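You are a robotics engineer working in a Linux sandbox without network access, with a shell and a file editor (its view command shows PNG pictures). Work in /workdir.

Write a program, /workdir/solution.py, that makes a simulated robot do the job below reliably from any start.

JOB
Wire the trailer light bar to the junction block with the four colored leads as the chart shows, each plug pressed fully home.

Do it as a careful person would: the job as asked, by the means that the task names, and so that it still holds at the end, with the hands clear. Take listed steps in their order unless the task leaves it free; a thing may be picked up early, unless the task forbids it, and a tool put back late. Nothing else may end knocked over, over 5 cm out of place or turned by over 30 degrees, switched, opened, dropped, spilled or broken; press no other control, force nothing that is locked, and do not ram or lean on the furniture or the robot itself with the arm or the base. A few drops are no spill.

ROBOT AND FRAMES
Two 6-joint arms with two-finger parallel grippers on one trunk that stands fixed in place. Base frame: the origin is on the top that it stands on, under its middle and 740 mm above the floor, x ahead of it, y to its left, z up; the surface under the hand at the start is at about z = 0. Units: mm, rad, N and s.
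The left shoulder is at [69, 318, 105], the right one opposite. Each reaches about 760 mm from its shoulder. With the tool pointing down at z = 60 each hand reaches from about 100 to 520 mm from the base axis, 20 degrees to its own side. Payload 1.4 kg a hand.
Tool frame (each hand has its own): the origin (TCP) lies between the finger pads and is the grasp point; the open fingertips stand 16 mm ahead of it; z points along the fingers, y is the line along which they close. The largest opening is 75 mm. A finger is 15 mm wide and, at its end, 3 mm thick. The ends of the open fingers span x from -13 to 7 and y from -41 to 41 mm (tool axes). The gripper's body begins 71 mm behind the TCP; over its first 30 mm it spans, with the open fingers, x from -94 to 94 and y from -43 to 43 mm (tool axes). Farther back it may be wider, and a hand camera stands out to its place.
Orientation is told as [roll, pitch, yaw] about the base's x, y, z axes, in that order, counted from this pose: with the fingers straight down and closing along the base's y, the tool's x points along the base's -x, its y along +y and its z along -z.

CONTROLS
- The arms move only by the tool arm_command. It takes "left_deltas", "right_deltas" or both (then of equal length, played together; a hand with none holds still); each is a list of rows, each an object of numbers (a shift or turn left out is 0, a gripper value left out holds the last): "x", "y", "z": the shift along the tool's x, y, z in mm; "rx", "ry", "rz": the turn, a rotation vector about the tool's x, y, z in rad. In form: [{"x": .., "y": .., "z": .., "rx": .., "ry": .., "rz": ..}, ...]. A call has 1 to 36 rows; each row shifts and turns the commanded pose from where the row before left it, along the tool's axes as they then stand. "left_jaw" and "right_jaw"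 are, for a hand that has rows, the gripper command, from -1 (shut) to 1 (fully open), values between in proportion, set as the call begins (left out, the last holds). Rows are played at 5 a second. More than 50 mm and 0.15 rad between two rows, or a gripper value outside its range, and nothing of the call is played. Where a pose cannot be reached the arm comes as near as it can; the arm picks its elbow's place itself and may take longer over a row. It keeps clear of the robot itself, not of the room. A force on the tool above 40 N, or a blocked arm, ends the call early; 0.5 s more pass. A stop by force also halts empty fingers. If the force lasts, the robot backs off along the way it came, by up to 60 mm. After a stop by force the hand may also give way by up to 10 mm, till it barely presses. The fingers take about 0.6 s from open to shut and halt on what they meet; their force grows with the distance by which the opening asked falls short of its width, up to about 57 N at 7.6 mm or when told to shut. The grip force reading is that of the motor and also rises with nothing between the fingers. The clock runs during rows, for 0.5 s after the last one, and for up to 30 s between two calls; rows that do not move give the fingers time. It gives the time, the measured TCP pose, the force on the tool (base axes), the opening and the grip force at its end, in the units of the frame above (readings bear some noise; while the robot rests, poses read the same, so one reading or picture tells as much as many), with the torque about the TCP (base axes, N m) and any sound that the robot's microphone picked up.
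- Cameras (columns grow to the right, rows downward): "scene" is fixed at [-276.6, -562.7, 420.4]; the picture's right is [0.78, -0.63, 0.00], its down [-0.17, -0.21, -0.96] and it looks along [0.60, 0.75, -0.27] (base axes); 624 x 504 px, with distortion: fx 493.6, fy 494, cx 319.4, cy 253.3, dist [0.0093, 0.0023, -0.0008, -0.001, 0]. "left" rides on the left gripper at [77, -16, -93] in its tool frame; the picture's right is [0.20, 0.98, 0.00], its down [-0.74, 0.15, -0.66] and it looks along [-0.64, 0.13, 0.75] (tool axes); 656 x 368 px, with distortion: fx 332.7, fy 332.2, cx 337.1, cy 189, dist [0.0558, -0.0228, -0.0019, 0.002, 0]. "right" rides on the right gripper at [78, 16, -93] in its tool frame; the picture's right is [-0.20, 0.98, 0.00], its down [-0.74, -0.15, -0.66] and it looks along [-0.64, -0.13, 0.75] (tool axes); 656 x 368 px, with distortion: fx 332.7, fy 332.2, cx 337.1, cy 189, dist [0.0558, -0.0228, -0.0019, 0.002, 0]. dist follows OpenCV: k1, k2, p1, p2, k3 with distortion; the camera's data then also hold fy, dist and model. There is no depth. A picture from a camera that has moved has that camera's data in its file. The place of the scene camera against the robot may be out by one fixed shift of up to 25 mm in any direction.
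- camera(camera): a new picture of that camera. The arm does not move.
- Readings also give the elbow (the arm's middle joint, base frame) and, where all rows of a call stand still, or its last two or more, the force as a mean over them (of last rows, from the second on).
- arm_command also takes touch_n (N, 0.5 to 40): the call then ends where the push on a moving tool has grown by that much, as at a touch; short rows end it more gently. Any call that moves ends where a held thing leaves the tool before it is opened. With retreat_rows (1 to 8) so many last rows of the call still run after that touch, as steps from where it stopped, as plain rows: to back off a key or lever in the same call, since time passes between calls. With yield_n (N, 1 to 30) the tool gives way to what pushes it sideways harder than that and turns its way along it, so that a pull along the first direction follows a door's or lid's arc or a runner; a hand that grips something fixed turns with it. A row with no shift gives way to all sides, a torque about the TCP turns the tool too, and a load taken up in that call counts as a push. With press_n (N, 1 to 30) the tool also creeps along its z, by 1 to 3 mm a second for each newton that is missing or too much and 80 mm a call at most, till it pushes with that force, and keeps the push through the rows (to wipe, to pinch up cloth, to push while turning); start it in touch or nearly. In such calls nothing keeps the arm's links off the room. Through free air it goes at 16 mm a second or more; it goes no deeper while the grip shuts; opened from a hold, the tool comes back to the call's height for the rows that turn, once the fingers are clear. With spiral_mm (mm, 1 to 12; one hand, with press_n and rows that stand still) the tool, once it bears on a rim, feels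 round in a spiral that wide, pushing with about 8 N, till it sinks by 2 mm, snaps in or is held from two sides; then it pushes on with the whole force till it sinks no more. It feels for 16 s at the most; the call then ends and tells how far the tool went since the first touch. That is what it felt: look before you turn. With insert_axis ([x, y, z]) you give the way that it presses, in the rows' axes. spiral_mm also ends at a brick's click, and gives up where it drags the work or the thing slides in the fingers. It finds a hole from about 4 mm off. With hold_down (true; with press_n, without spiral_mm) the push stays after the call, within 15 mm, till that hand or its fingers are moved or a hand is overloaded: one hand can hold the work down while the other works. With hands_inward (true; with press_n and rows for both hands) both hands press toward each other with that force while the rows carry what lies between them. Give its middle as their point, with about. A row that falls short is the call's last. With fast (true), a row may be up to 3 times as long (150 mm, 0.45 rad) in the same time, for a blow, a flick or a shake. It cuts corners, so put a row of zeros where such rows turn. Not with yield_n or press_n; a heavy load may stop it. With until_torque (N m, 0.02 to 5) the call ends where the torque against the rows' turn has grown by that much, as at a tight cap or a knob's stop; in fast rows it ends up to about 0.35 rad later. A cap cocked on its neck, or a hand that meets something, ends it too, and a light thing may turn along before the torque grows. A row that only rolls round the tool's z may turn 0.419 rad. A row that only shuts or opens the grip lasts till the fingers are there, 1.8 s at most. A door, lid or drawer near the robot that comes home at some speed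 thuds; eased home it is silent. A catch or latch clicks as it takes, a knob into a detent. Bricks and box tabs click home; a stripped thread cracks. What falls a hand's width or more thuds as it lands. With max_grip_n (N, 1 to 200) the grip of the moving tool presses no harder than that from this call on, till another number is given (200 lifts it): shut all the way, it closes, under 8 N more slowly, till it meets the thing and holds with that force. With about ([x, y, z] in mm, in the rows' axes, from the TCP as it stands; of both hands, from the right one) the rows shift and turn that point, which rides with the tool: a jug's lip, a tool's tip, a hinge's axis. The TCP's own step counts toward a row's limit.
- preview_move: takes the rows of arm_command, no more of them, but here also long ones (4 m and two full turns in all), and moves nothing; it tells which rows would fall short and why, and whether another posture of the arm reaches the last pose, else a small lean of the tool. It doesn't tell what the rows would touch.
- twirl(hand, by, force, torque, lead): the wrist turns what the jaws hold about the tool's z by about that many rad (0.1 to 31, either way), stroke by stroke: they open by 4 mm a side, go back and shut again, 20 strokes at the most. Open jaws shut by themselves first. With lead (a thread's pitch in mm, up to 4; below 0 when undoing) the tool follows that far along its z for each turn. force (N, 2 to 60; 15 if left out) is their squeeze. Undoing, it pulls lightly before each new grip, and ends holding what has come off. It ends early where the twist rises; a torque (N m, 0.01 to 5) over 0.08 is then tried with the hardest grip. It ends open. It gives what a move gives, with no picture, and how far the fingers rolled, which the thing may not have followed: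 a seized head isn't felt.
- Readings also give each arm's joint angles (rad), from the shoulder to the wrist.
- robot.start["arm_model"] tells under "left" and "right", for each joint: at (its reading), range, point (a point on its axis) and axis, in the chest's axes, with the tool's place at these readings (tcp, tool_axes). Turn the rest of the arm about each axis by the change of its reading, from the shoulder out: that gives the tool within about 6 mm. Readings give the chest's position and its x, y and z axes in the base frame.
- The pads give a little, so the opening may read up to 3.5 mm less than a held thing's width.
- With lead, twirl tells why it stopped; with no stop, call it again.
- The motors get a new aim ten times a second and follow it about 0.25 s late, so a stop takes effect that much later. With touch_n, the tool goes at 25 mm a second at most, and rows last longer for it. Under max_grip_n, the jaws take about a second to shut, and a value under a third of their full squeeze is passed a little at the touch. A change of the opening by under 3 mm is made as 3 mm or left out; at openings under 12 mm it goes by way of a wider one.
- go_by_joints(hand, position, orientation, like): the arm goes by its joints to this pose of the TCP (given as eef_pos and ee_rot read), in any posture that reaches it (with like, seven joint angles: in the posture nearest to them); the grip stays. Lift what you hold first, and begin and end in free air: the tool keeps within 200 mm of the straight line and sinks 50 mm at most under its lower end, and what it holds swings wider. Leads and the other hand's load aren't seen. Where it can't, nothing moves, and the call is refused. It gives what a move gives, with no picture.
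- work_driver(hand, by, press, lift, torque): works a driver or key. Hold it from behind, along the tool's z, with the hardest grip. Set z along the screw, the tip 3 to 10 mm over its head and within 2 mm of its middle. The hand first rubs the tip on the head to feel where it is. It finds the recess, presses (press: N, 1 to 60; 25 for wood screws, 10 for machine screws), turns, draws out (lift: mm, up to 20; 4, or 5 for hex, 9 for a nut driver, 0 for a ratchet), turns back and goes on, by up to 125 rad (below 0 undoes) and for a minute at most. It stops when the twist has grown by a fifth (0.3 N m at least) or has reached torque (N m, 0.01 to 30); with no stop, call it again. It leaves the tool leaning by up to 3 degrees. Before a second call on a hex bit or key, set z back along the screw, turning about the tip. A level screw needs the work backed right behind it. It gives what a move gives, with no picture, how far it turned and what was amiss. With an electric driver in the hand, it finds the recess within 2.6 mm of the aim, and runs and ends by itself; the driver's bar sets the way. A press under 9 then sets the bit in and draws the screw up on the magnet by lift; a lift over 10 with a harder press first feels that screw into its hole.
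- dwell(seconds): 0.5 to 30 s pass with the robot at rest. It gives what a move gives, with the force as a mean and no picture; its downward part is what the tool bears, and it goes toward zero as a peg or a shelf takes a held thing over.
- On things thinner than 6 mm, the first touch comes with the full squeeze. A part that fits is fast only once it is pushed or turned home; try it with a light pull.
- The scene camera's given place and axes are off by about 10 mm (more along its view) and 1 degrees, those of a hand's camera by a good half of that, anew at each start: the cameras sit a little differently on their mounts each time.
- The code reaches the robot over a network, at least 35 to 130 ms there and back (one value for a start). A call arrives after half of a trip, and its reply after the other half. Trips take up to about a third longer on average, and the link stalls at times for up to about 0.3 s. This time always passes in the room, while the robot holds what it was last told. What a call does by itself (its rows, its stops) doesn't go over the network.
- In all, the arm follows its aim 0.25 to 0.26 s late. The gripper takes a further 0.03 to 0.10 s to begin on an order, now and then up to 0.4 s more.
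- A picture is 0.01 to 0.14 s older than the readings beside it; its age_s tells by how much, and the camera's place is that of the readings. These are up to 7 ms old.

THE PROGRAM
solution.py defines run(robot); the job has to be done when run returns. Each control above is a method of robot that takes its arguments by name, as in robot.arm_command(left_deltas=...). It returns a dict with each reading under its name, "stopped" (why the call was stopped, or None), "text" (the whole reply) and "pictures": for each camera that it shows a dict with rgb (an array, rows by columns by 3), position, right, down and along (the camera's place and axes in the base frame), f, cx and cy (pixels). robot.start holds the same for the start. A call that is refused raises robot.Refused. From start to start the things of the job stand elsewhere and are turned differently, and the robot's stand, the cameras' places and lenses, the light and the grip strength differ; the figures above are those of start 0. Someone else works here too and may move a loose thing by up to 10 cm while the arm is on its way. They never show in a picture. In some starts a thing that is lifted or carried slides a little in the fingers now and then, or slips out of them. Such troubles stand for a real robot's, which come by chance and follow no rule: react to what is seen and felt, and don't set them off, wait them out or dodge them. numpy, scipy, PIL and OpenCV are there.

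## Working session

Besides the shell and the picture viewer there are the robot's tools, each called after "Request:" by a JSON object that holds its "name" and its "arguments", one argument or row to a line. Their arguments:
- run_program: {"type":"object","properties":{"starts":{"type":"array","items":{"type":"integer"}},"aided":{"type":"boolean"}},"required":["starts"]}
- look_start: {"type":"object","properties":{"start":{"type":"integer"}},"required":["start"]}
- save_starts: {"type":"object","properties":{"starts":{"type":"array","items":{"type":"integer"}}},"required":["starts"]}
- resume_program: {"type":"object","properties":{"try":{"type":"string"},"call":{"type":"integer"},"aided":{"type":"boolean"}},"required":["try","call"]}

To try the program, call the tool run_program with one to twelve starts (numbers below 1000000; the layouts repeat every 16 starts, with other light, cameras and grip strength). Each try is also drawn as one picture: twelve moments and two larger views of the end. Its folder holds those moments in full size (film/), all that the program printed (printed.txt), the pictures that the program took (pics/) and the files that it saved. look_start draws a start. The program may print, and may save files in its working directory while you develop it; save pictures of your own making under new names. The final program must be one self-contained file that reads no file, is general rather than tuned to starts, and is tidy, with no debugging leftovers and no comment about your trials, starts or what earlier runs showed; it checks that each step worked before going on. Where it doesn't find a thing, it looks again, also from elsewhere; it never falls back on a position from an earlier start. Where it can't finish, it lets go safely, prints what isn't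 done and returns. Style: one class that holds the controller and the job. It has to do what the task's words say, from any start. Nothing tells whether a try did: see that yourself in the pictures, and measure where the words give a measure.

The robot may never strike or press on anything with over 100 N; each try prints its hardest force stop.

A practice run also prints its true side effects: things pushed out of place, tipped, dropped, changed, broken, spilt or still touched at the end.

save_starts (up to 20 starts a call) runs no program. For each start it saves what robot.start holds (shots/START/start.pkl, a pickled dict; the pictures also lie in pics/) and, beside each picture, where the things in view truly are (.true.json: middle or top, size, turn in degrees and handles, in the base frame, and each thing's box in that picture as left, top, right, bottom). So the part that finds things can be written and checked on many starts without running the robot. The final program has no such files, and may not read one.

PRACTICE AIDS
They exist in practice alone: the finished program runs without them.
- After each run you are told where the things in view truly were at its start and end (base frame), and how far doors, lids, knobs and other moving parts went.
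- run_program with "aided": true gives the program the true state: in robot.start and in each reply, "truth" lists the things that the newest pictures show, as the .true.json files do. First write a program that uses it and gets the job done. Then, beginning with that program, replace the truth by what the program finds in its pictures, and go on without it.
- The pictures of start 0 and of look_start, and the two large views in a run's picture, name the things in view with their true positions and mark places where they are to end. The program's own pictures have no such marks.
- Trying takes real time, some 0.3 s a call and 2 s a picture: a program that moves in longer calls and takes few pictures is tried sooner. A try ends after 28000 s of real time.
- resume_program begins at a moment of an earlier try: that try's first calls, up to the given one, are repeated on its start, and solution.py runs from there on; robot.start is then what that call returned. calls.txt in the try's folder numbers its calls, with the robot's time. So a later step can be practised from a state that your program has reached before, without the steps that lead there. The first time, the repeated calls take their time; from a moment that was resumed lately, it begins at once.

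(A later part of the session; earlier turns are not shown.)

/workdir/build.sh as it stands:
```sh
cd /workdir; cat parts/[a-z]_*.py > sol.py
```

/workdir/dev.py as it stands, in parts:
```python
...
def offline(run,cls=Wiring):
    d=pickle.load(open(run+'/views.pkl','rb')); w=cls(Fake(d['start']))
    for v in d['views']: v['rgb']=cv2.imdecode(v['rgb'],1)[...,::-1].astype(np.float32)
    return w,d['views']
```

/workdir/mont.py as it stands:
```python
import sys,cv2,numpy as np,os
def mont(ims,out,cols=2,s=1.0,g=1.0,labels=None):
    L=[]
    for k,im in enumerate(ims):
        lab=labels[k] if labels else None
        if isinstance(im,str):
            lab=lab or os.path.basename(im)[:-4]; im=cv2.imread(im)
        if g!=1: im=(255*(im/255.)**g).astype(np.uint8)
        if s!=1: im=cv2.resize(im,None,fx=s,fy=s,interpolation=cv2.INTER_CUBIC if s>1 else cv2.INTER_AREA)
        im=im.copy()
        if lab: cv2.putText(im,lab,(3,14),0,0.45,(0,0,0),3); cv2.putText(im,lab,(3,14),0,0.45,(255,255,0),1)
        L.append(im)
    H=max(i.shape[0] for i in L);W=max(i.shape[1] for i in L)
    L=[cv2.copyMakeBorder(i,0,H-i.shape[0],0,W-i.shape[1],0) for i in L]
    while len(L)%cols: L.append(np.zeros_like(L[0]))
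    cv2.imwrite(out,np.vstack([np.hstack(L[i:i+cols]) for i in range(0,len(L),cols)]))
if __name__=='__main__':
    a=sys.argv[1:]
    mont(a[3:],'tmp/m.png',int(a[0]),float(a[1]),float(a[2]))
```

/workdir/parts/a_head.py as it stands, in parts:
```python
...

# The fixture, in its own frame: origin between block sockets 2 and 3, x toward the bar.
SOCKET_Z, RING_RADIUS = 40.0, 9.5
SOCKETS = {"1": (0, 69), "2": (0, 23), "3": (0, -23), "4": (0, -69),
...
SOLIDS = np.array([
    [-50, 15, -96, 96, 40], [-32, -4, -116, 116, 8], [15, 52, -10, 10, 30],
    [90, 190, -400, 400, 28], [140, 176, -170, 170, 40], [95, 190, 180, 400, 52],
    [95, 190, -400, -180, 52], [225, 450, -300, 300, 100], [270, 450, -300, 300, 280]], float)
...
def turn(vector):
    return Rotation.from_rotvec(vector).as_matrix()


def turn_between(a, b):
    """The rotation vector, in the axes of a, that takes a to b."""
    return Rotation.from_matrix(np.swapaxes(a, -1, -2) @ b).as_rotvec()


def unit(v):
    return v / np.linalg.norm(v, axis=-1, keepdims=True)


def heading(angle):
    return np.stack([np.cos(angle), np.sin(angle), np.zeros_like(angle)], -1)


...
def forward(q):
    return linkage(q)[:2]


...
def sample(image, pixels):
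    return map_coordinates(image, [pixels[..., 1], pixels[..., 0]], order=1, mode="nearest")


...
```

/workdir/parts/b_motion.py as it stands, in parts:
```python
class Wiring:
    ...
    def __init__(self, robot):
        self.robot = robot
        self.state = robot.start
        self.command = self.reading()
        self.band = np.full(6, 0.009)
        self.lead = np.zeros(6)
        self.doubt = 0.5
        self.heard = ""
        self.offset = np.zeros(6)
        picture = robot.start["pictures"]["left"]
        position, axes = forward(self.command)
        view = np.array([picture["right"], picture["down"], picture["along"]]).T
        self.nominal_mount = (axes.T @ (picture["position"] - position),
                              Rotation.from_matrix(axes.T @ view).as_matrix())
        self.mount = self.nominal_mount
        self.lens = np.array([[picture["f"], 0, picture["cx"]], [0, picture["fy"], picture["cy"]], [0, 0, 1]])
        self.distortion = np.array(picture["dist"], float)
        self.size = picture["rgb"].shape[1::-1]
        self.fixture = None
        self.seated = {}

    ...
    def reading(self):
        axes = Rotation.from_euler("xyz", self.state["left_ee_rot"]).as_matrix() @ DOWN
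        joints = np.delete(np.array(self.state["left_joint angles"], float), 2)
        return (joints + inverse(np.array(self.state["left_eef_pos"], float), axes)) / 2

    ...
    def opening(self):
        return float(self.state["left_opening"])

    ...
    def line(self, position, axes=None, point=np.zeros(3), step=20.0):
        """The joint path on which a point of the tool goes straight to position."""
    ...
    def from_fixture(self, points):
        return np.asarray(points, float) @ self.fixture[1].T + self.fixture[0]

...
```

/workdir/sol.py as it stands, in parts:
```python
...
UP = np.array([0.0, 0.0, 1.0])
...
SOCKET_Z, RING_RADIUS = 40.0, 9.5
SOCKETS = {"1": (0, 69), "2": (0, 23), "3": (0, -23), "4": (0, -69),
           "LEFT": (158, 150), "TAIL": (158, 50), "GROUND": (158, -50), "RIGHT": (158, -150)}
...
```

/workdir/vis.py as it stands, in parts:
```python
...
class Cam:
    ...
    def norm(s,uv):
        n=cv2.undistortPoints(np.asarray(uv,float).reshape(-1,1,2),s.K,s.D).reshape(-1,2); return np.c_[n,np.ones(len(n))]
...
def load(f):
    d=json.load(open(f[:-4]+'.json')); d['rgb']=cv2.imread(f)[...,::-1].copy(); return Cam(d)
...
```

```bash
cd /workdir && cat > parts/c_vision.py <<'E'
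    # ---------------------------------------------------------------- camera

    def look(self):
        picture = self.robot.camera(camera="left")["pictures"]["left"]
        return {"rgb": picture["rgb"].astype(np.float32), "q": self.reading(), "opening": self.opening()}

    def camera(self, view):
        position, axes = forward(view["q"] + self.offset)
        return position + axes @ self.mount[0], axes @ self.mount[1]

    def project(self, points, camera):
        p = (points - camera[0]) @ camera[1]
        depth = np.maximum(p[..., 2], 1.0)
        x, y = np.clip(p[..., 0] / depth, -1.6, 1.6), np.clip(p[..., 1] / depth, -1.6, 1.6)
        k1, k2, p1, p2 = self.distortion[:4]
        r = np.minimum(x * x + y * y, 2.0)
        gain = 1 + r * (k1 + r * k2)
        bent = np.stack([x * gain + 2 * p1 * x * y + p2 * (r + 2 * x * x),
                         y * gain + 2 * p2 * x * y + p1 * (r + 2 * y * y)], -1)
        return bent * np.diag(self.lens)[:2] + self.lens[:2, 2]

    def rays(self, pixels):
        flat = cv2.undistortPoints(np.array(pixels, float).reshape(-1, 1, 2), self.lens, self.distortion)[:, 0]
        return np.column_stack([flat, np.ones(len(flat))])

    @staticmethod
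    def cast(rays, camera, height):
        """Where rays of the camera meet the level plane at height."""
        d = np.einsum("...ij,...j->...i", camera[1], rays)
        return camera[0] + d * ((height - camera[0][..., 2:]) / d[..., 2:])

    def in_picture(self, pixels, border=2):
        return ((pixels > border) & (pixels < np.array(self.size) - 1 - border)).all(-1)

    def top_view(self, image, camera, height, low, high):
        """The picture laid on a level plane at 1 mm a pixel, rows along x, and where it is valid."""
        x, y = np.mgrid[low[0]:high[0], low[1]:high[1]]
        points = np.stack([x, y, np.full(x.shape, height)], -1)
        pixels = self.project(points, camera).astype(np.float32)
        valid = self.in_picture(pixels) & (unit(points - camera[0])[..., 2] < -0.33)
        return cv2.remap(image, pixels, None, cv2.INTER_LINEAR, borderMode=cv2.BORDER_REPLICATE), valid

    # ----------------------------------------------------------- calibration

    @staticmethod
    def yellowness(rgb):
        return np.maximum(np.minimum(rgb[..., 0], 1.15 * rgb[..., 1]) - rgb[..., 2], 0)

    def trace_ring(self, yellow, camera, centre, least=0.7):
        """The middle of a socket's yellow ring and the rays to its rim, or None."""
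        spokes = heading(np.arange(32) * np.pi / 16)
        radii = RING_RADIUS + np.arange(-3, 3.01, 0.2)
        for _ in range(3):
            pixels = self.project(centre + spokes[:, None] * radii[:, None], camera)
            profile = sample(yellow, pixels)
            drop = np.maximum(profile[:, :-2] - profile[:, 2:], 0) ** 3
            reach = (drop * radii[1:-1]).sum(1) / (drop.sum(1) + 1e-6)
            inner, outer = profile[:, :5].mean(1), profile[:, -5:].mean(1)
            clear = self.in_picture(pixels).all(1) & (inner - outer > 12) & (outer < 0.5 * inner)
            design = np.column_stack([spokes[:, :2], np.ones(32)])
            for limit in (1.2, 0.7, 0.45):
                if clear.mean() < least:
                    return None
                weights = design[clear].T @ design[clear] + np.diag([0, 0, 4])
                fit = np.linalg.solve(weights, design[clear].T @ (reach[clear] - RING_RADIUS))
                clear &= abs(design @ fit + RING_RADIUS - reach) < limit
            rim = centre + spokes[clear] * reach[clear, None]
            centre = centre + [fit[0], fit[1], 0]
        if clear.mean() < least or abs(fit[2]) > 1.3:
            return None
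        return centre, unit((rim - camera[0]) @ camera[1])

    def find_rings(self, view):
        camera, yellow = self.camera(view), self.yellowness(view["rgb"])
        low = np.array([100, -100])
        top, valid = self.top_view(yellow, camera, SOCKET_Z, low, (560, 650))
        radius = np.hypot(*np.mgrid[-13:14, -13:14])
        template = np.clip(np.minimum(radius - 4.0, RING_RADIUS - radius) + 0.5, 0, 1).astype(np.float32)
        score = cv2.matchTemplate(top, template, cv2.TM_CCOEFF_NORMED) * valid[13:-13, 13:-13]
        peaks = np.argwhere((score > 0.6) & (score == cv2.dilate(score, np.ones((15, 15)))))
        rings = [self.trace_ring(yellow, camera, np.array([*(low + 13 + p), SOCKET_Z])) for p in peaks[:60]]
        return [ring for ring in rings if ring is not None]

    def name_rings(self, rings):
        """Tells which socket each ring is; finds the fixture from their pattern if it is still unknown."""
        names = list(SOCKETS)
        pattern = np.array([complex(*SOCKETS[name]) for name in names])
        seen = np.array([complex(*centre[:2]) for centre, _ in rings])
        if self.fixture is None:
            guesses = [(seen[i] - pattern[k] * spin, spin)
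                       for i in range(len(seen)) for j in range(i) for k in range(8) for m in range(8) if k != m
                       for spin in [(seen[i] - seen[j]) / (pattern[k] - pattern[m])]
                       if abs(abs(spin) - 1) < 0.12 and spin.real > 0.5]
        else:
            origin, spin = complex(*self.fixture[0][:2]), complex(*self.fixture[1][:2, 0])
            guesses = [(s - p * spin, spin) for s in seen for p in pattern if abs(s - p * spin - origin) < 20]
        best = (0, {}, None)
        for origin, spin in guesses:
            gaps = abs(seen[:, None] - origin - pattern * spin)
            score = np.maximum(1 - (gaps.min(0) / 9) ** 2, 0).sum()
            if score > best[0]:
                found = {names[k]: rings[gaps[:, k].argmin()][1] for k in np.flatnonzero(gaps.min(0) < 9)}
                best = (score, found, (np.array([origin.real, origin.imag, 0]), turn(np.angle(spin) * UP)))
        if self.fixture is None:
            if len(best[1]) < 5:
                return {}
            self.fixture = best[2]
        return best[1]

    def adjust(self):
        """Fits the joints' zeros, the camera's mount and the fixture's place to all sightings."""
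        count = len(self.sightings)
        rims = [(i, SOCKETS[name], rays) for i, (_, rings) in enumerate(self.sightings) for name, rays in rings.items()]
        index = np.concatenate([[i] * len(rays) for i, _, rays in rims])
        places = np.concatenate([[(*place, SOCKET_Z)] * len(rays) for _, place, rays in rims])
        rays = np.concatenate([rays for _, _, rays in rims])
        angles = np.array([q for q, _ in self.sightings])

        def unpack(x):
            return ((self.nominal_mount[0] + x[6:9], self.nominal_mount[1] @ turn(x[9:12])),
                    (x[12:15], turn(x[15] * UP)))

        def errors(x):
            mount, fixture = unpack(x)
            position, axes = forward(angles + x[:6] + x[17:].reshape(-1, 6))
            camera = (position + axes @ mount[0])[index], (axes @ mount[1])[index]
            centres = places @ fixture[1].T + fixture[0]
            miss = np.linalg.norm(self.cast(rays, camera, centres[:, 2:]) - centres, axis=1) - RING_RADIUS - x[16]
            tips = [(unit((tip - mount[0]) @ mount[1]) - ray) / 0.002 for tip, ray in self.tips]
            return np.concatenate([miss * 500 / np.linalg.norm(centres - camera[0], axis=1), *tips])

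        spread = np.r_[0.003, 0.015, 0.015, 0.04, 0.02, 0.05, [4] * 3, [0.01] * 3, 1e3, 1e3, 1.5, 1, 0.2, [0.003] * (6 * count)]
        x = np.r_[self.offset, self.mount[0] - self.nominal_mount[0], turn_between(self.nominal_mount[1], self.mount[1]),
                  self.fixture[0], turn_between(np.eye(3), self.fixture[1])[2], 0, np.zeros(6 * count)]
        for step in range(7):
            e = errors(x)
            jacobian = np.zeros((len(e), len(x)))
            for k in range(17):
                jacobian[:, k] = (errors(x + 1e-6 * (np.arange(len(x)) == k)) - e) / 1e-6
            for i in range(count):
                rows = np.flatnonzero(index == i)
                jacobian[rows, 17 + 6 * i:23 + 6 * i] = jacobian[rows, :6]
            weighted = jacobian.T / (1 + (e / (2 + 30 * 0.3 ** step)) ** 2)
            x -= np.linalg.solve(weighted @ jacobian + np.diag(spread ** -2), weighted @ e + x / spread ** 2)
        self.offset = x[:6]
        self.mount, self.fixture = unpack(x)
        return x, e, index

    def learn(self, view):
        rings = self.name_rings(self.find_rings(view))
        if len(rings) >= 2:
            self.sightings.append((view["q"], rings))
            self.adjust()
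        return rings

E
sed -i 's/        self.fixture = None$/        self.fixture = None\n        self.sightings, self.tips = [], []/' parts/b_motion.py; sh build.sh
cat > t2.py <<'E'
from dev import *
import glob
for run in sorted(glob.glob('runs/01[23]_start*')):
    w,V=offline(run); t0=time.time(); n=[]
    for v in V: n.append(len(w.learn(v)))
    x,e,idx=w.adjust()
    err=[]
    for v in V:
        for t in v['truth']:
            pass
    print(run[-2:],n,'off',(x[:6]*1000).round(),'m',x[6:9].round(1),(x[9:12]*1000).round(),'fix',x[12:15].round(1),x[15].round(3),'r',x[16].round(2),'rms',e.std().round(2),'dq',(1000*x[17:].reshape(-1,6).std(0)).round(1),round(time.time()-t0,1))
E
python t2.py
```

```text
16 [6, 5, 0, 5, 4, 3, 2, 0, 8] off [ -0.  -5.   7.  29. -17. -18.] m [-7.  -3.8 -0.7] [2. 1. 6.] fix [249.8 269.4   1.5] -0.006 r 0.15 rms 0.29 dq [2.1 1.6 0.6 1.6 2.3 1.5] 0.7
17 [7, 4, 0, 4, 4, 4, 3, 0, 7] off [  -0.   -3.   -7. -102.    6.   17.] m [ 6.7 -1.4 -1.7] [-6.  7.  6.] fix [284.3 271.1  -0.1] -0.003 r 0.08 rms 0.26 dq [1.2 1.  1.  0.9 1.8 1.6] 0.7
18 [7, 5, 0, 4, 4, 4, 2, 0, 7] off [ -0.  -5.   2. -30.   4. -31.] m [2.4 1.  5.3] [-8.  1.  2.] fix [264.9 271.7   0.9] 0.002 r 0.17 rms 0.32 dq [1.8 1.  0.7 1.2 2.  1.4] 0.7
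19 [8, 5, 0, 5, 4, 4, 2, 0, 6] off [-0. -4. -0.  5.  3. 50.] m [ 3.2 -0.7  0.3] [-2. 17. 12.] fix [257.8 268.6   1.1] 0.002 r 0.15 rms 0.29 dq [1.2 1.3 0.7 1.2 2.2 1.3] 0.7
20 [7, 5, 0, 3, 4, 4, 2, 0, 7] off [ -0.  -2.  -1.  16. -11. -64.] m [-7.8  5.1  7.1] [6. 8. 6.] fix [255.1 271.8   1.5] -0.002 r 0.04 rms 0.21 dq [1.5 1.6 1.1 1.6 2.2 1.2] 0.7
21 [7, 5, 0, 3, 4, 4, 2, 0, 7] off [ -0.  -2.  -5. -26.   1. -84.] m [-0.6 -1.3 -0.2] [ 6.  7. 12.] fix [266.  273.8   0.2] -0.002 r 0.07 rms 0.23 dq [1.1 0.8 0.6 1.7 0.7 1.1] 0.7
22 [6, 5, 1, 4, 4, 5, 2, 0, 7] off [ -0.  -2.  -2.  44. -20. -66.] m [ 5.2  1.1 -8.9] [7. 3. 5.] fix [249.2 270.1   0.9] -0.005 r 0.03 rms 0.21 dq [1.9 1.2 1.  1.6 1.7 1.7] 0.6
23 [6, 4, 0, 3, 4, 3, 2, 0, 6] off [ -0.  -4.  -6. -67.  -5.  38.] m [-5.4  3.4 -0.4] [ 3. 12.  6.] fix [276.2 266.1   0.8] 0.002 r 0.16 rms 0.29 dq [1.5 1.1 0.5 1.  1.5 1.3] 0.7
24 [7, 5, 0, 4, 4, 4, 2, 0, 7] off [ -0.  -5.  -0. -33.   7.  29.] m [-0.9  6.   1.3] [ 4.  4. -4.] fix [266.6 269.4   0.5] 0.002 r 0.03 rms 0.23 dq [1.5 0.7 0.7 1.2 1.6 1.4] 0.7
25 [6, 3, 0, 4, 4, 3, 3, 2, 5] off [ -0.  -4.  -0.  25.   6. -12.] m [-0.9  3.2  3.4] [-2.  4.  1.] fix [252.7 220.7   1.3] 0.001 r 0.15 rms 0.26 dq [1.4 1.3 0.7 1.7 1.3 1. ] 0.8
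26 [6, 3, 0, 4, 3, 3, 3, 2, 6] off [-0. -5.  2.  5. 21. 40.] m [-4.8 -0.2  9. ] [ 5. -2. -3.] fix [257.1 220.5   1.8] 0.008 r 0.2 rms 0.31 dq [1.7 2.2 1.  1.4 2.1 1. ] 0.8
27 [7, 5, 0, 4, 4, 3, 2, 0, 6] off [ -0.  -6.   0. -52.   7.  32.] m [ 1.2 -0.4 -2.1] [-1. -0. -1.] fix [271.3 269.3   0.5] 0.002 r 0.14 rms 0.28 dq [1.6 1.3 0.7 1.5 1.6 1.6] 0.8
28 [5, 5, 0, 5, 3, 3, 2, 0, 7] off [ -0.  -9.  12.   5. -18.  45.] m [-11.6   1.8  10.3] [-6.  8.  4.] fix [254.4 266.4   1.4] -0.007 r 0.14 rms 0.26 dq [1.5 1.3 0.5 1.9 1.6 0.6] 1.0
29 [6, 4, 0, 4, 4, 4, 2, 0, 8] off [ -0.  -3.  -3. -43. -10.  35.] m [-3.9  6.6  5.3] [-6. -2. -9.] fix [269.4 267.9   0.6] -0.003 r -0.0 rms 0.19 dq [1.3 1.2 1.2 1.4 1.8 1.1] 0.8
30 [6, 2, 0, 5, 4, 3, 3, 0, 5] off [ -0.  -0. -12. -36. -29. -47.] m [-1.9 -6.7 -4.8] [-1. -4.  6.] fix [269.6 217.8   0.3] -0.006 r 0.07 rms 0.23 dq [1.  1.1 0.7 1.7 0.9 1.3] 0.8
31 [6, 5, 0, 4, 4, 4, 2, 0, 6] off [ -0.  -3.  -1. -12.   8. -39.] m [ 1.8 -4.7 -4.6] [-1. -2.  5.] fix [261.9 272.1   0.4] 0.003 r 0.09 rms 0.25 dq [1.7 1.1 0.5 1.6 1.6 1. ] 0.7
```

```bash
cd /workdir && cat > t3.py <<'E'
from dev import *
from mont import mont
ims=[]
for run in ['runs/012_start16','runs/012_start17','runs/013_start28']:
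    w,V=offline(run)
    for k in (0,1):
        m=np.mean([v['rgb'] for v in V[k::2]],0); ims.append(cv2.resize(m[100:220,200:490,::-1].astype(np.uint8),None,fx=3.3,fy=3.3,interpolation=cv2.INTER_CUBIC))
mont(ims,'tmp/m.png',2)
E
python t3.py
```

```text
(no output)
```

View /workdir/tmp/m.png

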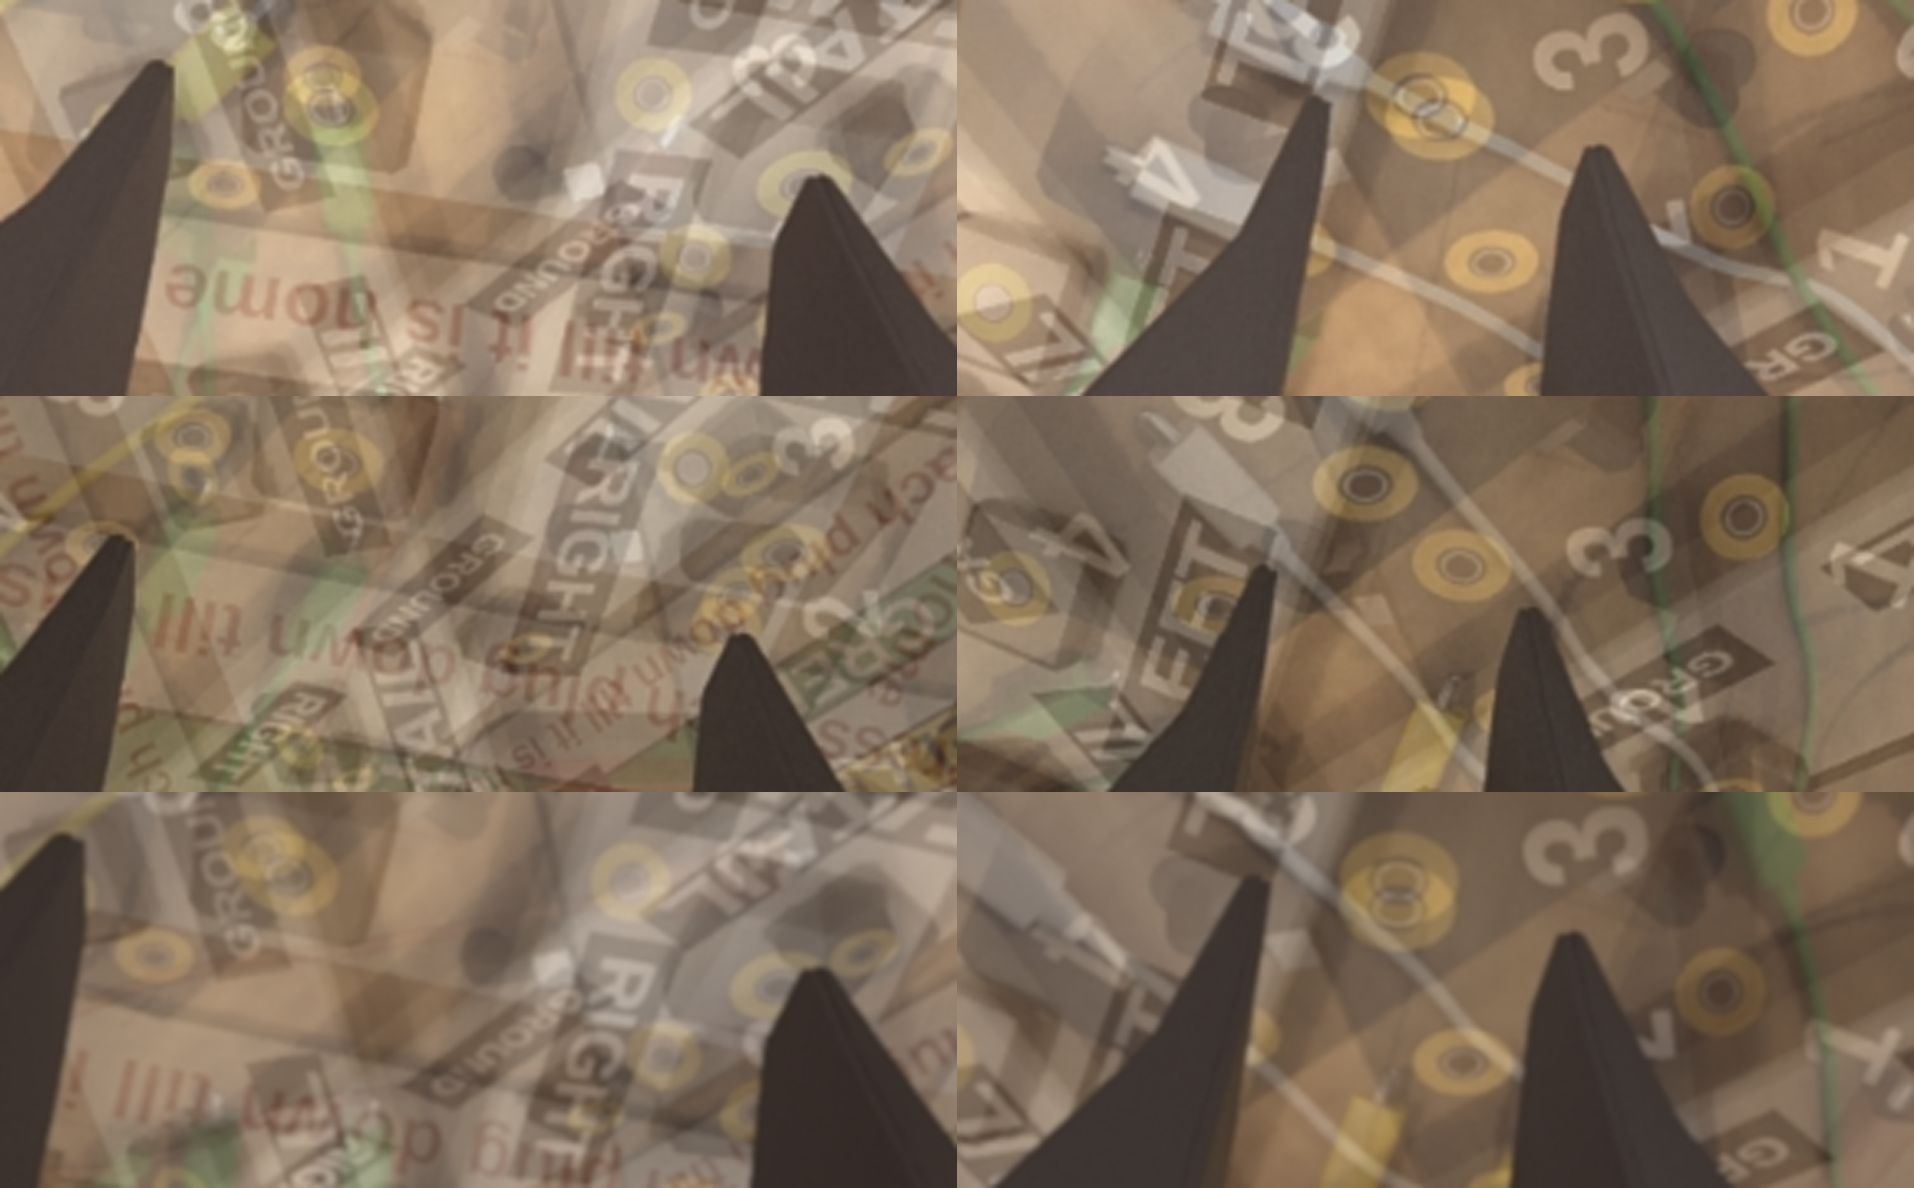

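```bash
cd /workdir && python - <<'E'
s=open('parts/c_vision.py').read()
s+='''    def find_fingertips(self, views):
        """Sights both fingertips: they are what stays dark in all of the views."""
        red = np.mean([view["rgb"][..., 0] for view in views], 0)
        red = cv2.resize(cv2.GaussianBlur(red, (0, 0), 0.5), None, fx=4, fy=4, interpolation=cv2.INTER_LINEAR)
        tips = []
        for side in (-1, 1):
            tip = FINGERTIP * [1, side, 1] + [0, side * np.mean([view["opening"] for view in views]) / 2, 0]
            u, v = (4 * self.project(tip, self.mount)).astype(int)
            left, top = u - 200, v - 160
            patch = red[top:top + 400, left:left + 400]
            dark, light = np.percentile(patch[300:], 15), np.percentile(patch[:100], 50)
            for _ in range(2):
                mask = cv2.morphologyEx((patch < 0.6 * dark + 0.4 * light).astype(np.uint8), cv2.MORPH_OPEN, np.ones((7, 7)))
                labels = cv2.connectedComponents(mask)[1]
                rows, columns = np.nonzero(labels == np.bincount(labels[-1], mask[-1]).argmax())
                end = rows < rows.min() + 8
                row, column = rows.min(), int(columns[end].mean())
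                if not 30 < row < 330 or np.ptp(columns[end]) > 50:
                    return []
                light = np.median(patch[row - 20:row - 8, max(column - 24, 0):column + 24])
                dark = np.median(patch[rows[rows < row + 60], columns[rows < row + 60]])
            pixel = (np.array([left + columns[end].mean(), top + row]) + 0.5) / 4 - 0.5
            tips.append((tip, unit(self.rays(pixel)[0])))
        return tips

'''
open('parts/c_vision.py','w').write(s)
s=open('parts/a_head.py').read()
s=s.replace("\n# The fixture, in","FINGERTIP = np.array([5.0, 1.5, 16.0])\n\n# The fixture, in")
open('parts/a_head.py','w').write(s)
E
sh build.sh
cat > t3.py <<'E'
from dev import *
import glob
from scipy.optimize import least_squares
A=[];B=[]
for run in sorted(glob.glob('runs/01[23]_start*')):
    w,V=offline(run)
    for v in V: w.learn(v)
    T=w.find_fingertips(V[0::2])+w.find_fingertips(V[1::2])
    if len(T)<4: print(run,'fail',len(T)); continue
    def res(x,m):
        t=np.array([[x[0],np.sign(p[1])*(abs(p[1])-1.5+x[1])+x[3],x[2]] for p,r in T]); return (unit((t-m[0])@m[1]@turn([0,0,x[4]]))-np.array([r for p,r in T])).ravel()*333
    s=least_squares(res,[5,1.5,16,0,0],args=(w.mount,)); s2=least_squares(res,[5,1.5,16,0,0],args=(w.nominal_mount,)); A.append(s.x);B.append(s2.x)
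    print(run[-2:],s.x.round(2),s.fun.std().round(2),'nominal',s2.x.round(2),'mount',(w.mount[0]-w.nominal_mount[0]).round(1))
print(np.mean(A,0),np.std(A,0),np.mean(B,0),np.std(B,0))
E
python t3.py
```

```text
16 [-9.63 10.99 42.05  1.33 -0.02] 2.95 nominal [-2.89 10.99 42.61  5.04 -0.01] mount [-7.  -3.8 -0.7]
17 [ 5.69  1.85 15.45 -0.68  0.  ] 0.11 nominal [-0.59  1.84 17.72 -0.36  0.01] mount [ 6.7 -1.4 -1.7]
18 [ 6.    1.67 13.64 -0.38 -0.  ] 0.09 nominal [ 4.3   1.66  8.92 -1.68 -0.  ] mount [2.4 1.  5.3]
19 [ 5.94  1.78 15.3  -0.3  -0.01] 0.09 nominal [ 2.42  1.76 15.36 -1.9   0.01] mount [ 3.2 -0.7  0.3]
20 [ 6.39  1.64 13.87 -0.41 -0.01] 0.11 nominal [13.4   1.63  6.47 -6.38 -0.  ] mount [-7.8  5.1  7.1]
21 [ 6.61  1.35 14.06 -0.51 -0.01] 0.13 nominal [ 6.41  1.34 13.85  0.04  0.  ] mount [-0.6 -1.3 -0.2]
runs/012_start22 fail 2
23 [ 6.74  1.42 13.15 -0.68 -0.  ] 0.26 nominal [11.52  1.41 13.44 -5.62 -0.  ] mount [-5.4  3.4 -0.4]
24 [ 6.02  1.68 14.66 -0.66 -0.  ] 0.07 nominal [ 6.38  1.68 13.1  -7.09 -0.01] mount [-0.9  6.   1.3]
25 [ 6.02  1.7  15.66 -0.5  -0.  ] 0.08 nominal [ 6.98  1.69 12.46 -4.35  0.  ] mount [-0.9  3.2  3.4]
26 [ 6.43  1.64 13.16 -0.34 -0.  ] 0.11 nominal [10.82  1.65  3.79  0.3  -0.  ] mount [-4.8 -0.2  9. ]
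27 [ 6.19  1.52 13.76 -0.91  0.01] 0.06 nominal [ 5.05  1.52 15.95 -0.48  0.  ] mount [ 1.2 -0.4 -2.1]
28 [ 6.21  1.68 12.68 -0.55 -0.  ] 0.05 nominal [18.2   1.66  2.81 -3.37 -0.  ] mount [-11.6   1.8  10.3]
29 [ 6.39  1.58 13.97 -0.7  -0.  ] 0.07 nominal [10.88  1.58  9.05 -7.24 -0.01] mount [-3.9  6.6  5.3]
30 [ 5.87  1.64 16.   -0.62  0.  ] 0.03 nominal [ 8.06  1.65 20.82  6.56  0.01] mount [-1.9 -6.7 -4.8]
31 [ 5.79  1.71 15.56 -0.38  0.  ] 0.08 nominal [ 4.16  1.72 20.18  4.58  0.01] mount [ 1.8 -4.7 -4.6]
[ 5.111  2.256 16.198 -0.421 -0.003] [3.95  2.337 6.98  0.495 0.005] [ 7.007  2.253 14.435 -1.464  0.   ] [5.252 2.337 9.164 4.24  0.007]
```

```bash
cd /workdir && python - <<'E'
s=open('parts/c_vision.py').read()
i=s.index('    def find_fingertips')
s=s[:i]+'''    def find_fingertips(self, views):
        """Sights the fingertips: they are what stays dark in all of the views."""
        red = np.mean([view["rgb"][..., 0] for view in views], 0)
        half = np.mean([view["opening"] for view in views]) / 2
        tips = []
        for side in (-1, 1):
            tip = FINGERTIP * [1, side, 1] + [0, side * half - 0.5, 0]
            steps = np.arange(-12, 12, 0.25)
            pixels = self.project(tip, self.mount) + np.stack(np.meshgrid(steps, steps), -1)
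            patch = sample(red, pixels)
            dark, light = np.percentile(patch[-16:], 15), np.median(patch[:32, 24:72])
            labels = cv2.connectedComponents((patch < 0.55 * dark + 0.45 * light).astype(np.uint8))[1]
            rows, columns = np.nonzero(labels == labels[-1, patch[-1].argmin()])
            end = columns[rows < rows.min() + 8]
            if light > 1.3 * dark and rows.min() > 8 and np.ptp(end) < 45:
                tips.append((tip, unit(self.rays(pixels[rows.min(), int(round(end.mean()))])[0])))
        return tips

'''
s=s.replace("1e3, 1e3, 1.5, 1, 0.2","1e3, 1e3, 4, 1, 0.2").replace("0.003, 0.015, 0.015, 0.04, 0.02, 0.05, [4] * 3, [0.01] * 3","0.003, 0.008, 0.008, 0.05, 0.02, 0.05, [5] * 3, [0.008] * 3")
open('parts/c_vision.py','w').write(s)
s=open('parts/a_head.py').read()
s=s.replace("[5.0, 1.5, 16.0]","[6.0, 1.65, 15.5]")
open('parts/a_head.py','w').write(s)
E
sh build.sh
cat > t4.py <<'E'
from dev import *
import glob
from mont import mont
C={}
for run in sorted(glob.glob('runs/01[23]_start*')):
    w,V=offline(run)
    for v in V: w.learn(v)
    w.tips=w.find_fingertips(V[0::2])+w.find_fingertips(V[1::2]); x,e,idx=w.adjust()
    print(run[-2:],len(w.tips),'off',(x[:6]*1000).round(),'m',x[6:9].round(1),(x[9:12]*1000).round(),'fix',x[12:15].round(1),x[15].round(3),'tiperr',abs(e[len(idx):]).max().round(1),'dq',(1000*x[17:].reshape(-1,6).std(0)).round(1))
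    C[run]=(w.offset,w.mount,w.fixture)
pickle.dump(C,open('tmp/cal.pkl','wb'))
ims=[]
for run in ['runs/012_start17','runs/013_start27']:
  w,V=offline(run); w.offset,w.mount,w.fixture=C[run]
  for k in (0,3,4,6,7,8):
    im=V[k]['rgb'][...,::-1].astype(np.uint8).copy(); cam=w.camera(V[k])
    for u0,u1,v0,v1,z in SOLIDS[:8]:
        for zz in (z,0):
            c=np.array([[u0,v0,zz],[u1,v0,zz],[u1,v1,zz],[u0,v1,zz],[u0,v0,zz]]); P=np.concatenate([np.linspace(a,b,30) for a,b in zip(c,c[1:])])
            if u0>200 and zz: continue
            cv2.polylines(im,[(w.project(w.from_fixture(P),cam)*16).astype(np.int32)],False,(0,255,0) if zz else (255,0,255),1,cv2.LINE_AA,4)
    ims.append(im)
mont(ims,'tmp/m.png',3)
E
python t4.py
```

```text
16 4 off [ -0.  -4.  -1.  36. -17. -20.] m [-7.2 -4.   0.2] [1. 3. 4.] fix [250.2 269.3   2.5] -0.005 tiperr 14.2 dq [2.2 1.3 0.7 1.6 2.2 1.8]
17 4 off [  -0.   -3.   -4. -105.    6.   21.] m [ 6.6 -0.8 -1.4] [-6.  4.  9.] fix [284.5 271.2  -1.1] -0.003 tiperr 0.7 dq [1.3 0.9 1.  0.9 1.7 1.6]
18 4 off [ -0.  -2.  -3. -27.   4. -33.] m [2.3 0.6 6.9] [-7.  3. -0.] fix [265.8 271.5   0. ] 0.002 tiperr 0.3 dq [1.8 0.9 0.6 1.2 1.9 1.4]
19 4 off [-0. -3. -4.  9.  4. 47.] m [ 3.  -1.2  0.7] [-2. 19.  9.] fix [257.9 268.5   1.6] 0.003 tiperr 0.5 dq [1.2 1.1 0.7 1.2 2.2 1.4]
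20 4 off [ -0.  -2.  -6.  20. -11. -68.] m [-8.1  4.5  8.3] [ 5. 11.  2.] fix [255.4 271.6   1.6] -0.001 tiperr 0.8 dq [1.4 1.4 1.1 1.5 2.2 1.4]
21 4 off [ -0.  -2.  -5. -27.   1. -88.] m [-0.7 -1.9  0.2] [6. 9. 8.] fix [266.1 273.7  -0.1] -0.001 tiperr 0.8 dq [1.1 0.9 0.7 1.6 0.9 1.1]
22 4 off [ -0.  -4.  -2.  46. -20. -68.] m [  5.2   0.9 -10.3] [7. 5. 2.] fix [248.5 270.4   2.8] -0.004 tiperr 0.7 dq [1.7 1.  0.9 1.4 1.6 1.6]
23 3 off [ -0.  -3.  -7. -68.  -5.  35.] m [-5.4  3.   0.3] [ 3. 14.  4.] fix [276.7 266.    0. ] 0.002 tiperr 0.3 dq [1.6 1.1 0.5 1.1 1.6 1.3]
24 4 off [ -0.  -4.  -3. -32.   7.  30.] m [-1.   6.1  2. ] [ 4.  4. -3.] fix [267.  269.3   0.3] 0.003 tiperr 0.3 dq [1.6 0.6 0.7 1.2 1.6 1.4]
25 4 off [ -0.  -5.  -4.  29.   7. -11.] m [-1.   3.3  3.2] [-2.  4.  2.] fix [252.5 220.8   2.4] 0.002 tiperr 0.8 dq [1.4 1.1 0.6 1.5 1.3 1.1]
26 4 off [-0. -3. -6. 11. 22. 37.] m [-5.  -0.6 11. ] [ 4. -0. -6.] fix [257.9 220.3   1.7] 0.008 tiperr 0.6 dq [1.6 2.  1.1 1.4 2.1 1.3]
27 4 off [ -0.  -4.  -3. -51.   7.  39.] m [ 1.3  0.4 -1.1] [-0. -3.  3.] fix [272.  269.2  -0. ] 0.002 tiperr 0.7 dq [1.8 1.3 0.8 1.6 1.7 1.7]
28 4 off [ -0.  -4.  -1.  14. -18.  43.] m [-11.9   1.5  13. ] [-6. 10.  1.] fix [255.7 266.1   1.4] -0.006 tiperr 0.9 dq [1.5 0.8 0.6 1.8 1.7 0.9]
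29 3 off [ -0.  -2.  -4. -42. -10.  35.] m [-4.   6.7  6.2] [ -6.  -1. -10.] fix [269.8 267.8   0.2] -0.002 tiperr 0.6 dq [1.3 1.1 1.2 1.4 1.7 1.1]
30 4 off [ -0.  -1.  -8. -39. -29. -44.] m [-1.8 -6.3 -5.4] [-1. -5.  9.] fix [269.3 217.9   0.1] -0.007 tiperr 0.4 dq [1.1 1.3 0.8 1.8 0.9 1.2]
31 4 off [ -0.  -3.  -2. -12.   8. -38.] m [ 1.9 -4.6 -4.6] [-1. -3.  7.] fix [261.9 272.1   0.5] 0.002 tiperr 0.7 dq [1.7 1.1 0.5 1.6 1.6 0.9]
```

View /workdir/tmp/m.png

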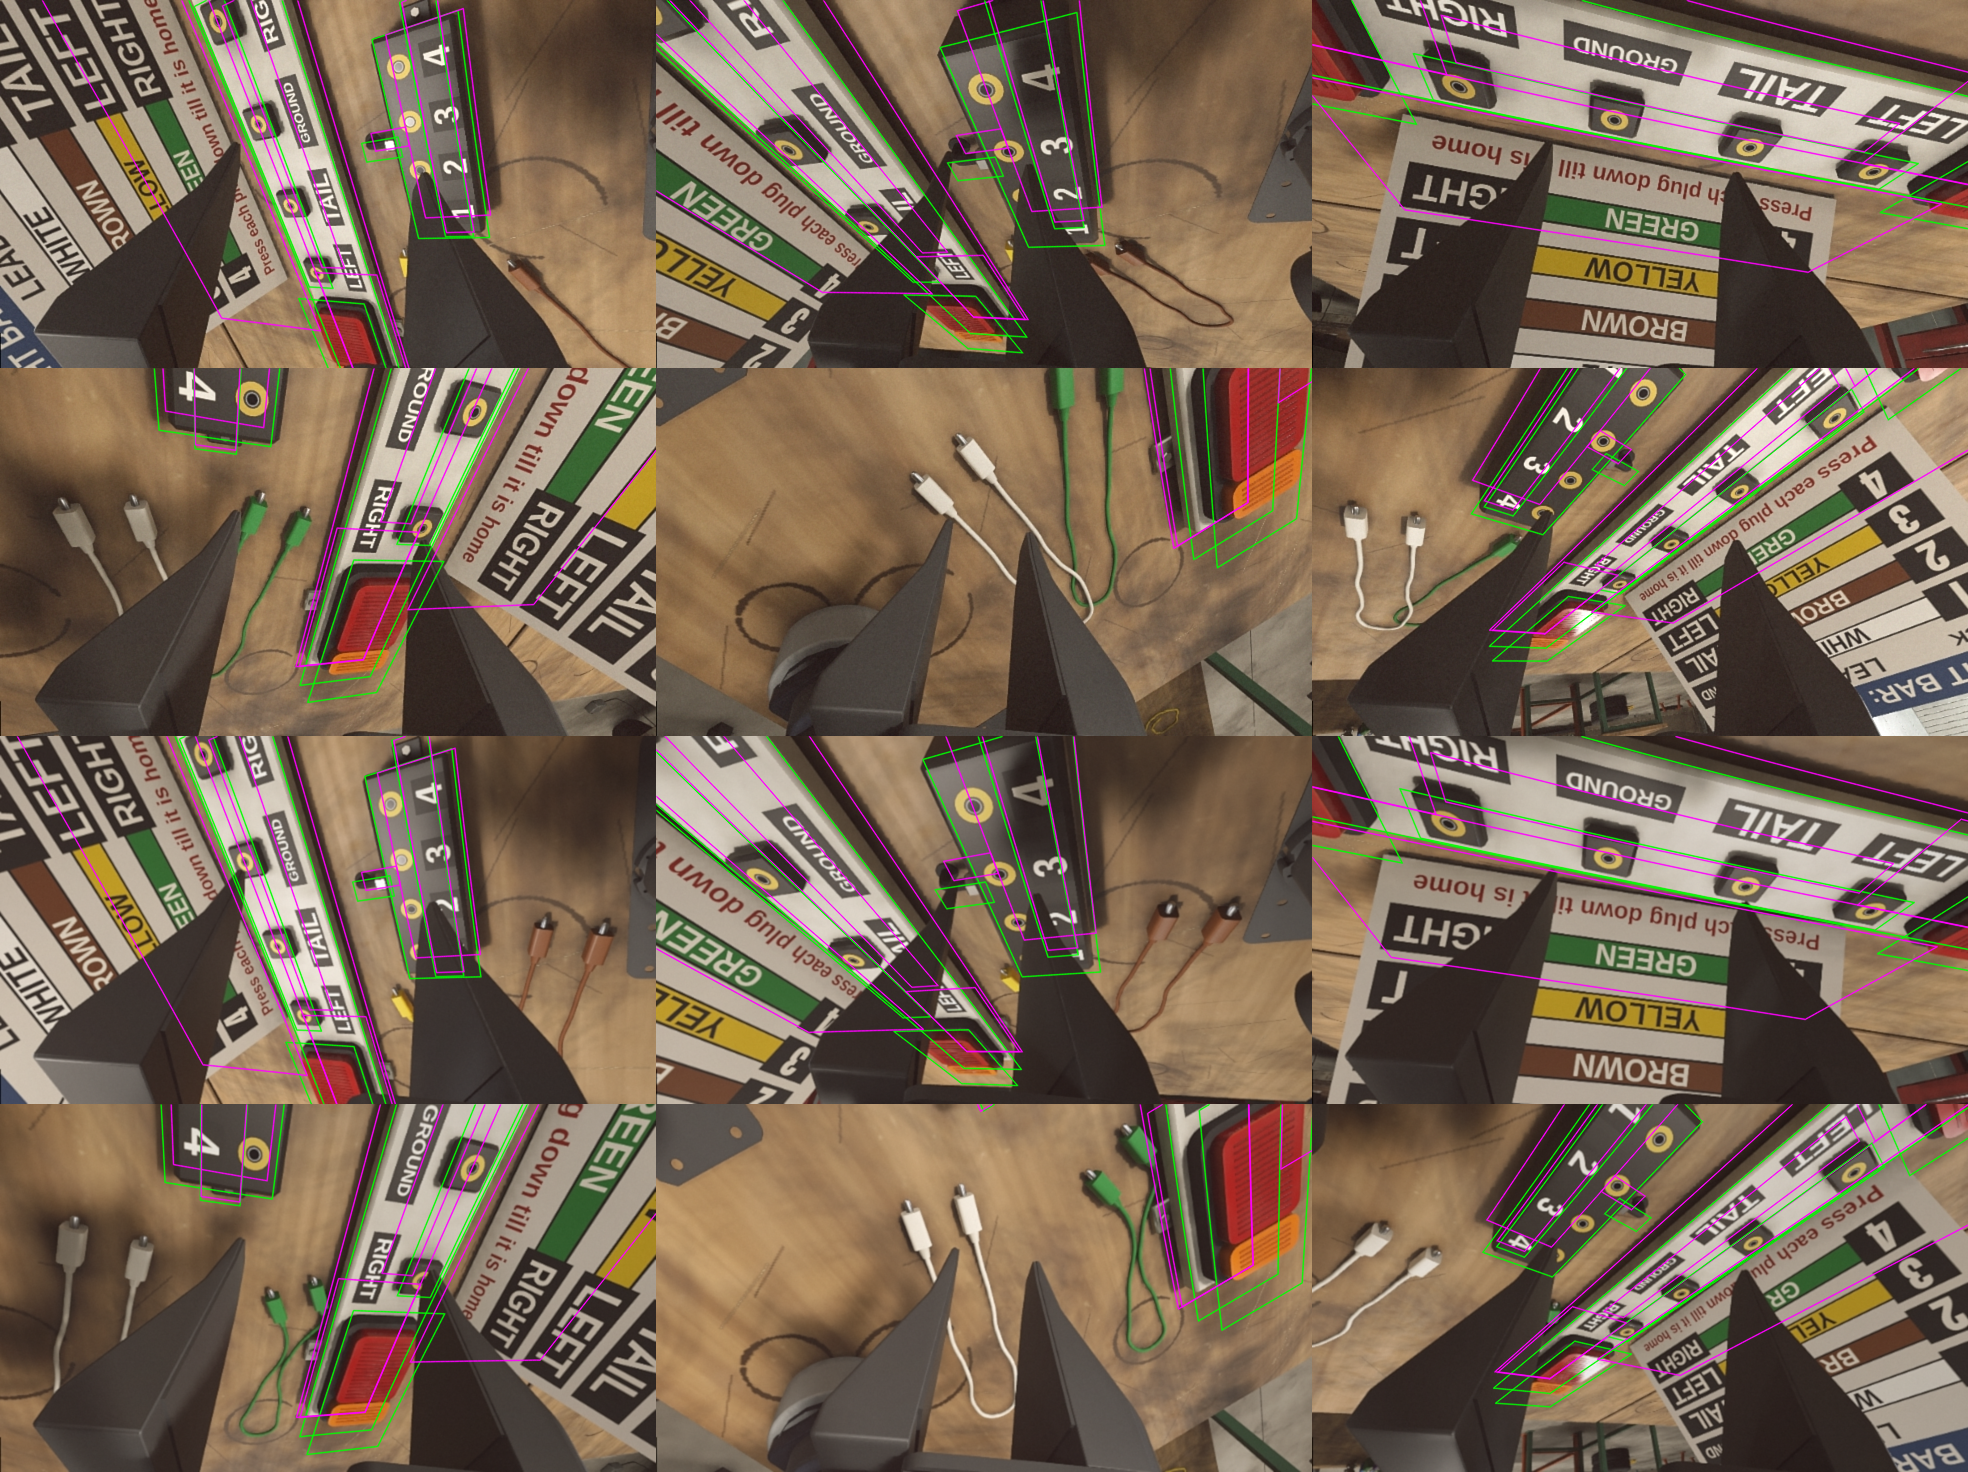

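```bash
cd /workdir && cat > t5.py <<'E'
from dev import *
from mont import mont
C=pickle.load(open('tmp/cal.pkl','rb'))
def rect(w,v,z,u0,u1,v0,v1,s=3):
    u,vv=np.meshgrid(np.arange(u0,u1,1/s),np.arange(v1,v0,-1/s)); P=w.from_fixture(np.stack([u,vv,0*u+z],-1))
    im=cv2.remap(v['rgb'][...,::-1],w.project(P,w.camera(v)).astype(np.float32),None,cv2.INTER_CUBIC); im=(255*np.clip(im/255,0,1)**0.7).astype(np.uint8)
    for a in range(-500,500,10):
        L=12 if a%50==0 else 5
        if u0<a<u1:
            x=int((a-u0)*s); cv2.line(im,(x,im.shape[0]),(x,im.shape[0]-L),(0,255,0))
            if L>5: cv2.putText(im,str(a),(x-10,im.shape[0]-14),0,.4,(0,255,0))
        if v0<a<v1:
            y=int((v1-a)*s); cv2.line(im,(0,y),(L,y),(0,255,0))
            if L>5: cv2.putText(im,str(a),(14,y+4),0,.4,(0,255,0))
        for b in range(-500,500,10):
            if u0<a<u1 and v0<b<v1: im[int((v1-b)*s),int((a-u0)*s)]=(0,255,0)
    return im
run='runs/012_start18'; w,V=offline(run); w.offset,w.mount,w.fixture=C[run]
ims=[rect(w,V[3],40,-80,70,-130,20),rect(w,V[5],40,-80,70,-20,130),rect(w,V[3],3,-80,70,-150,0),rect(w,V[2],3,-80,70,30,180),
 rect(w,V[6],26,60,210,-200,-50),rect(w,V[4],26,60,210,-200,-50),rect(w,V[7],3,40,190,-400,-250),rect(w,V[7],26,40,190,-400,-250),
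 rect(w,V[0],25,-10,140,-75,75),rect(w,V[8],25,-10,140,-75,75),rect(w,V[2],3,40,190,200,350),rect(w,V[6],40,60,210,-290,-140)]
mont(ims,'tmp/m.png',4)
E
python t5.py
```

```text
(no output)
```

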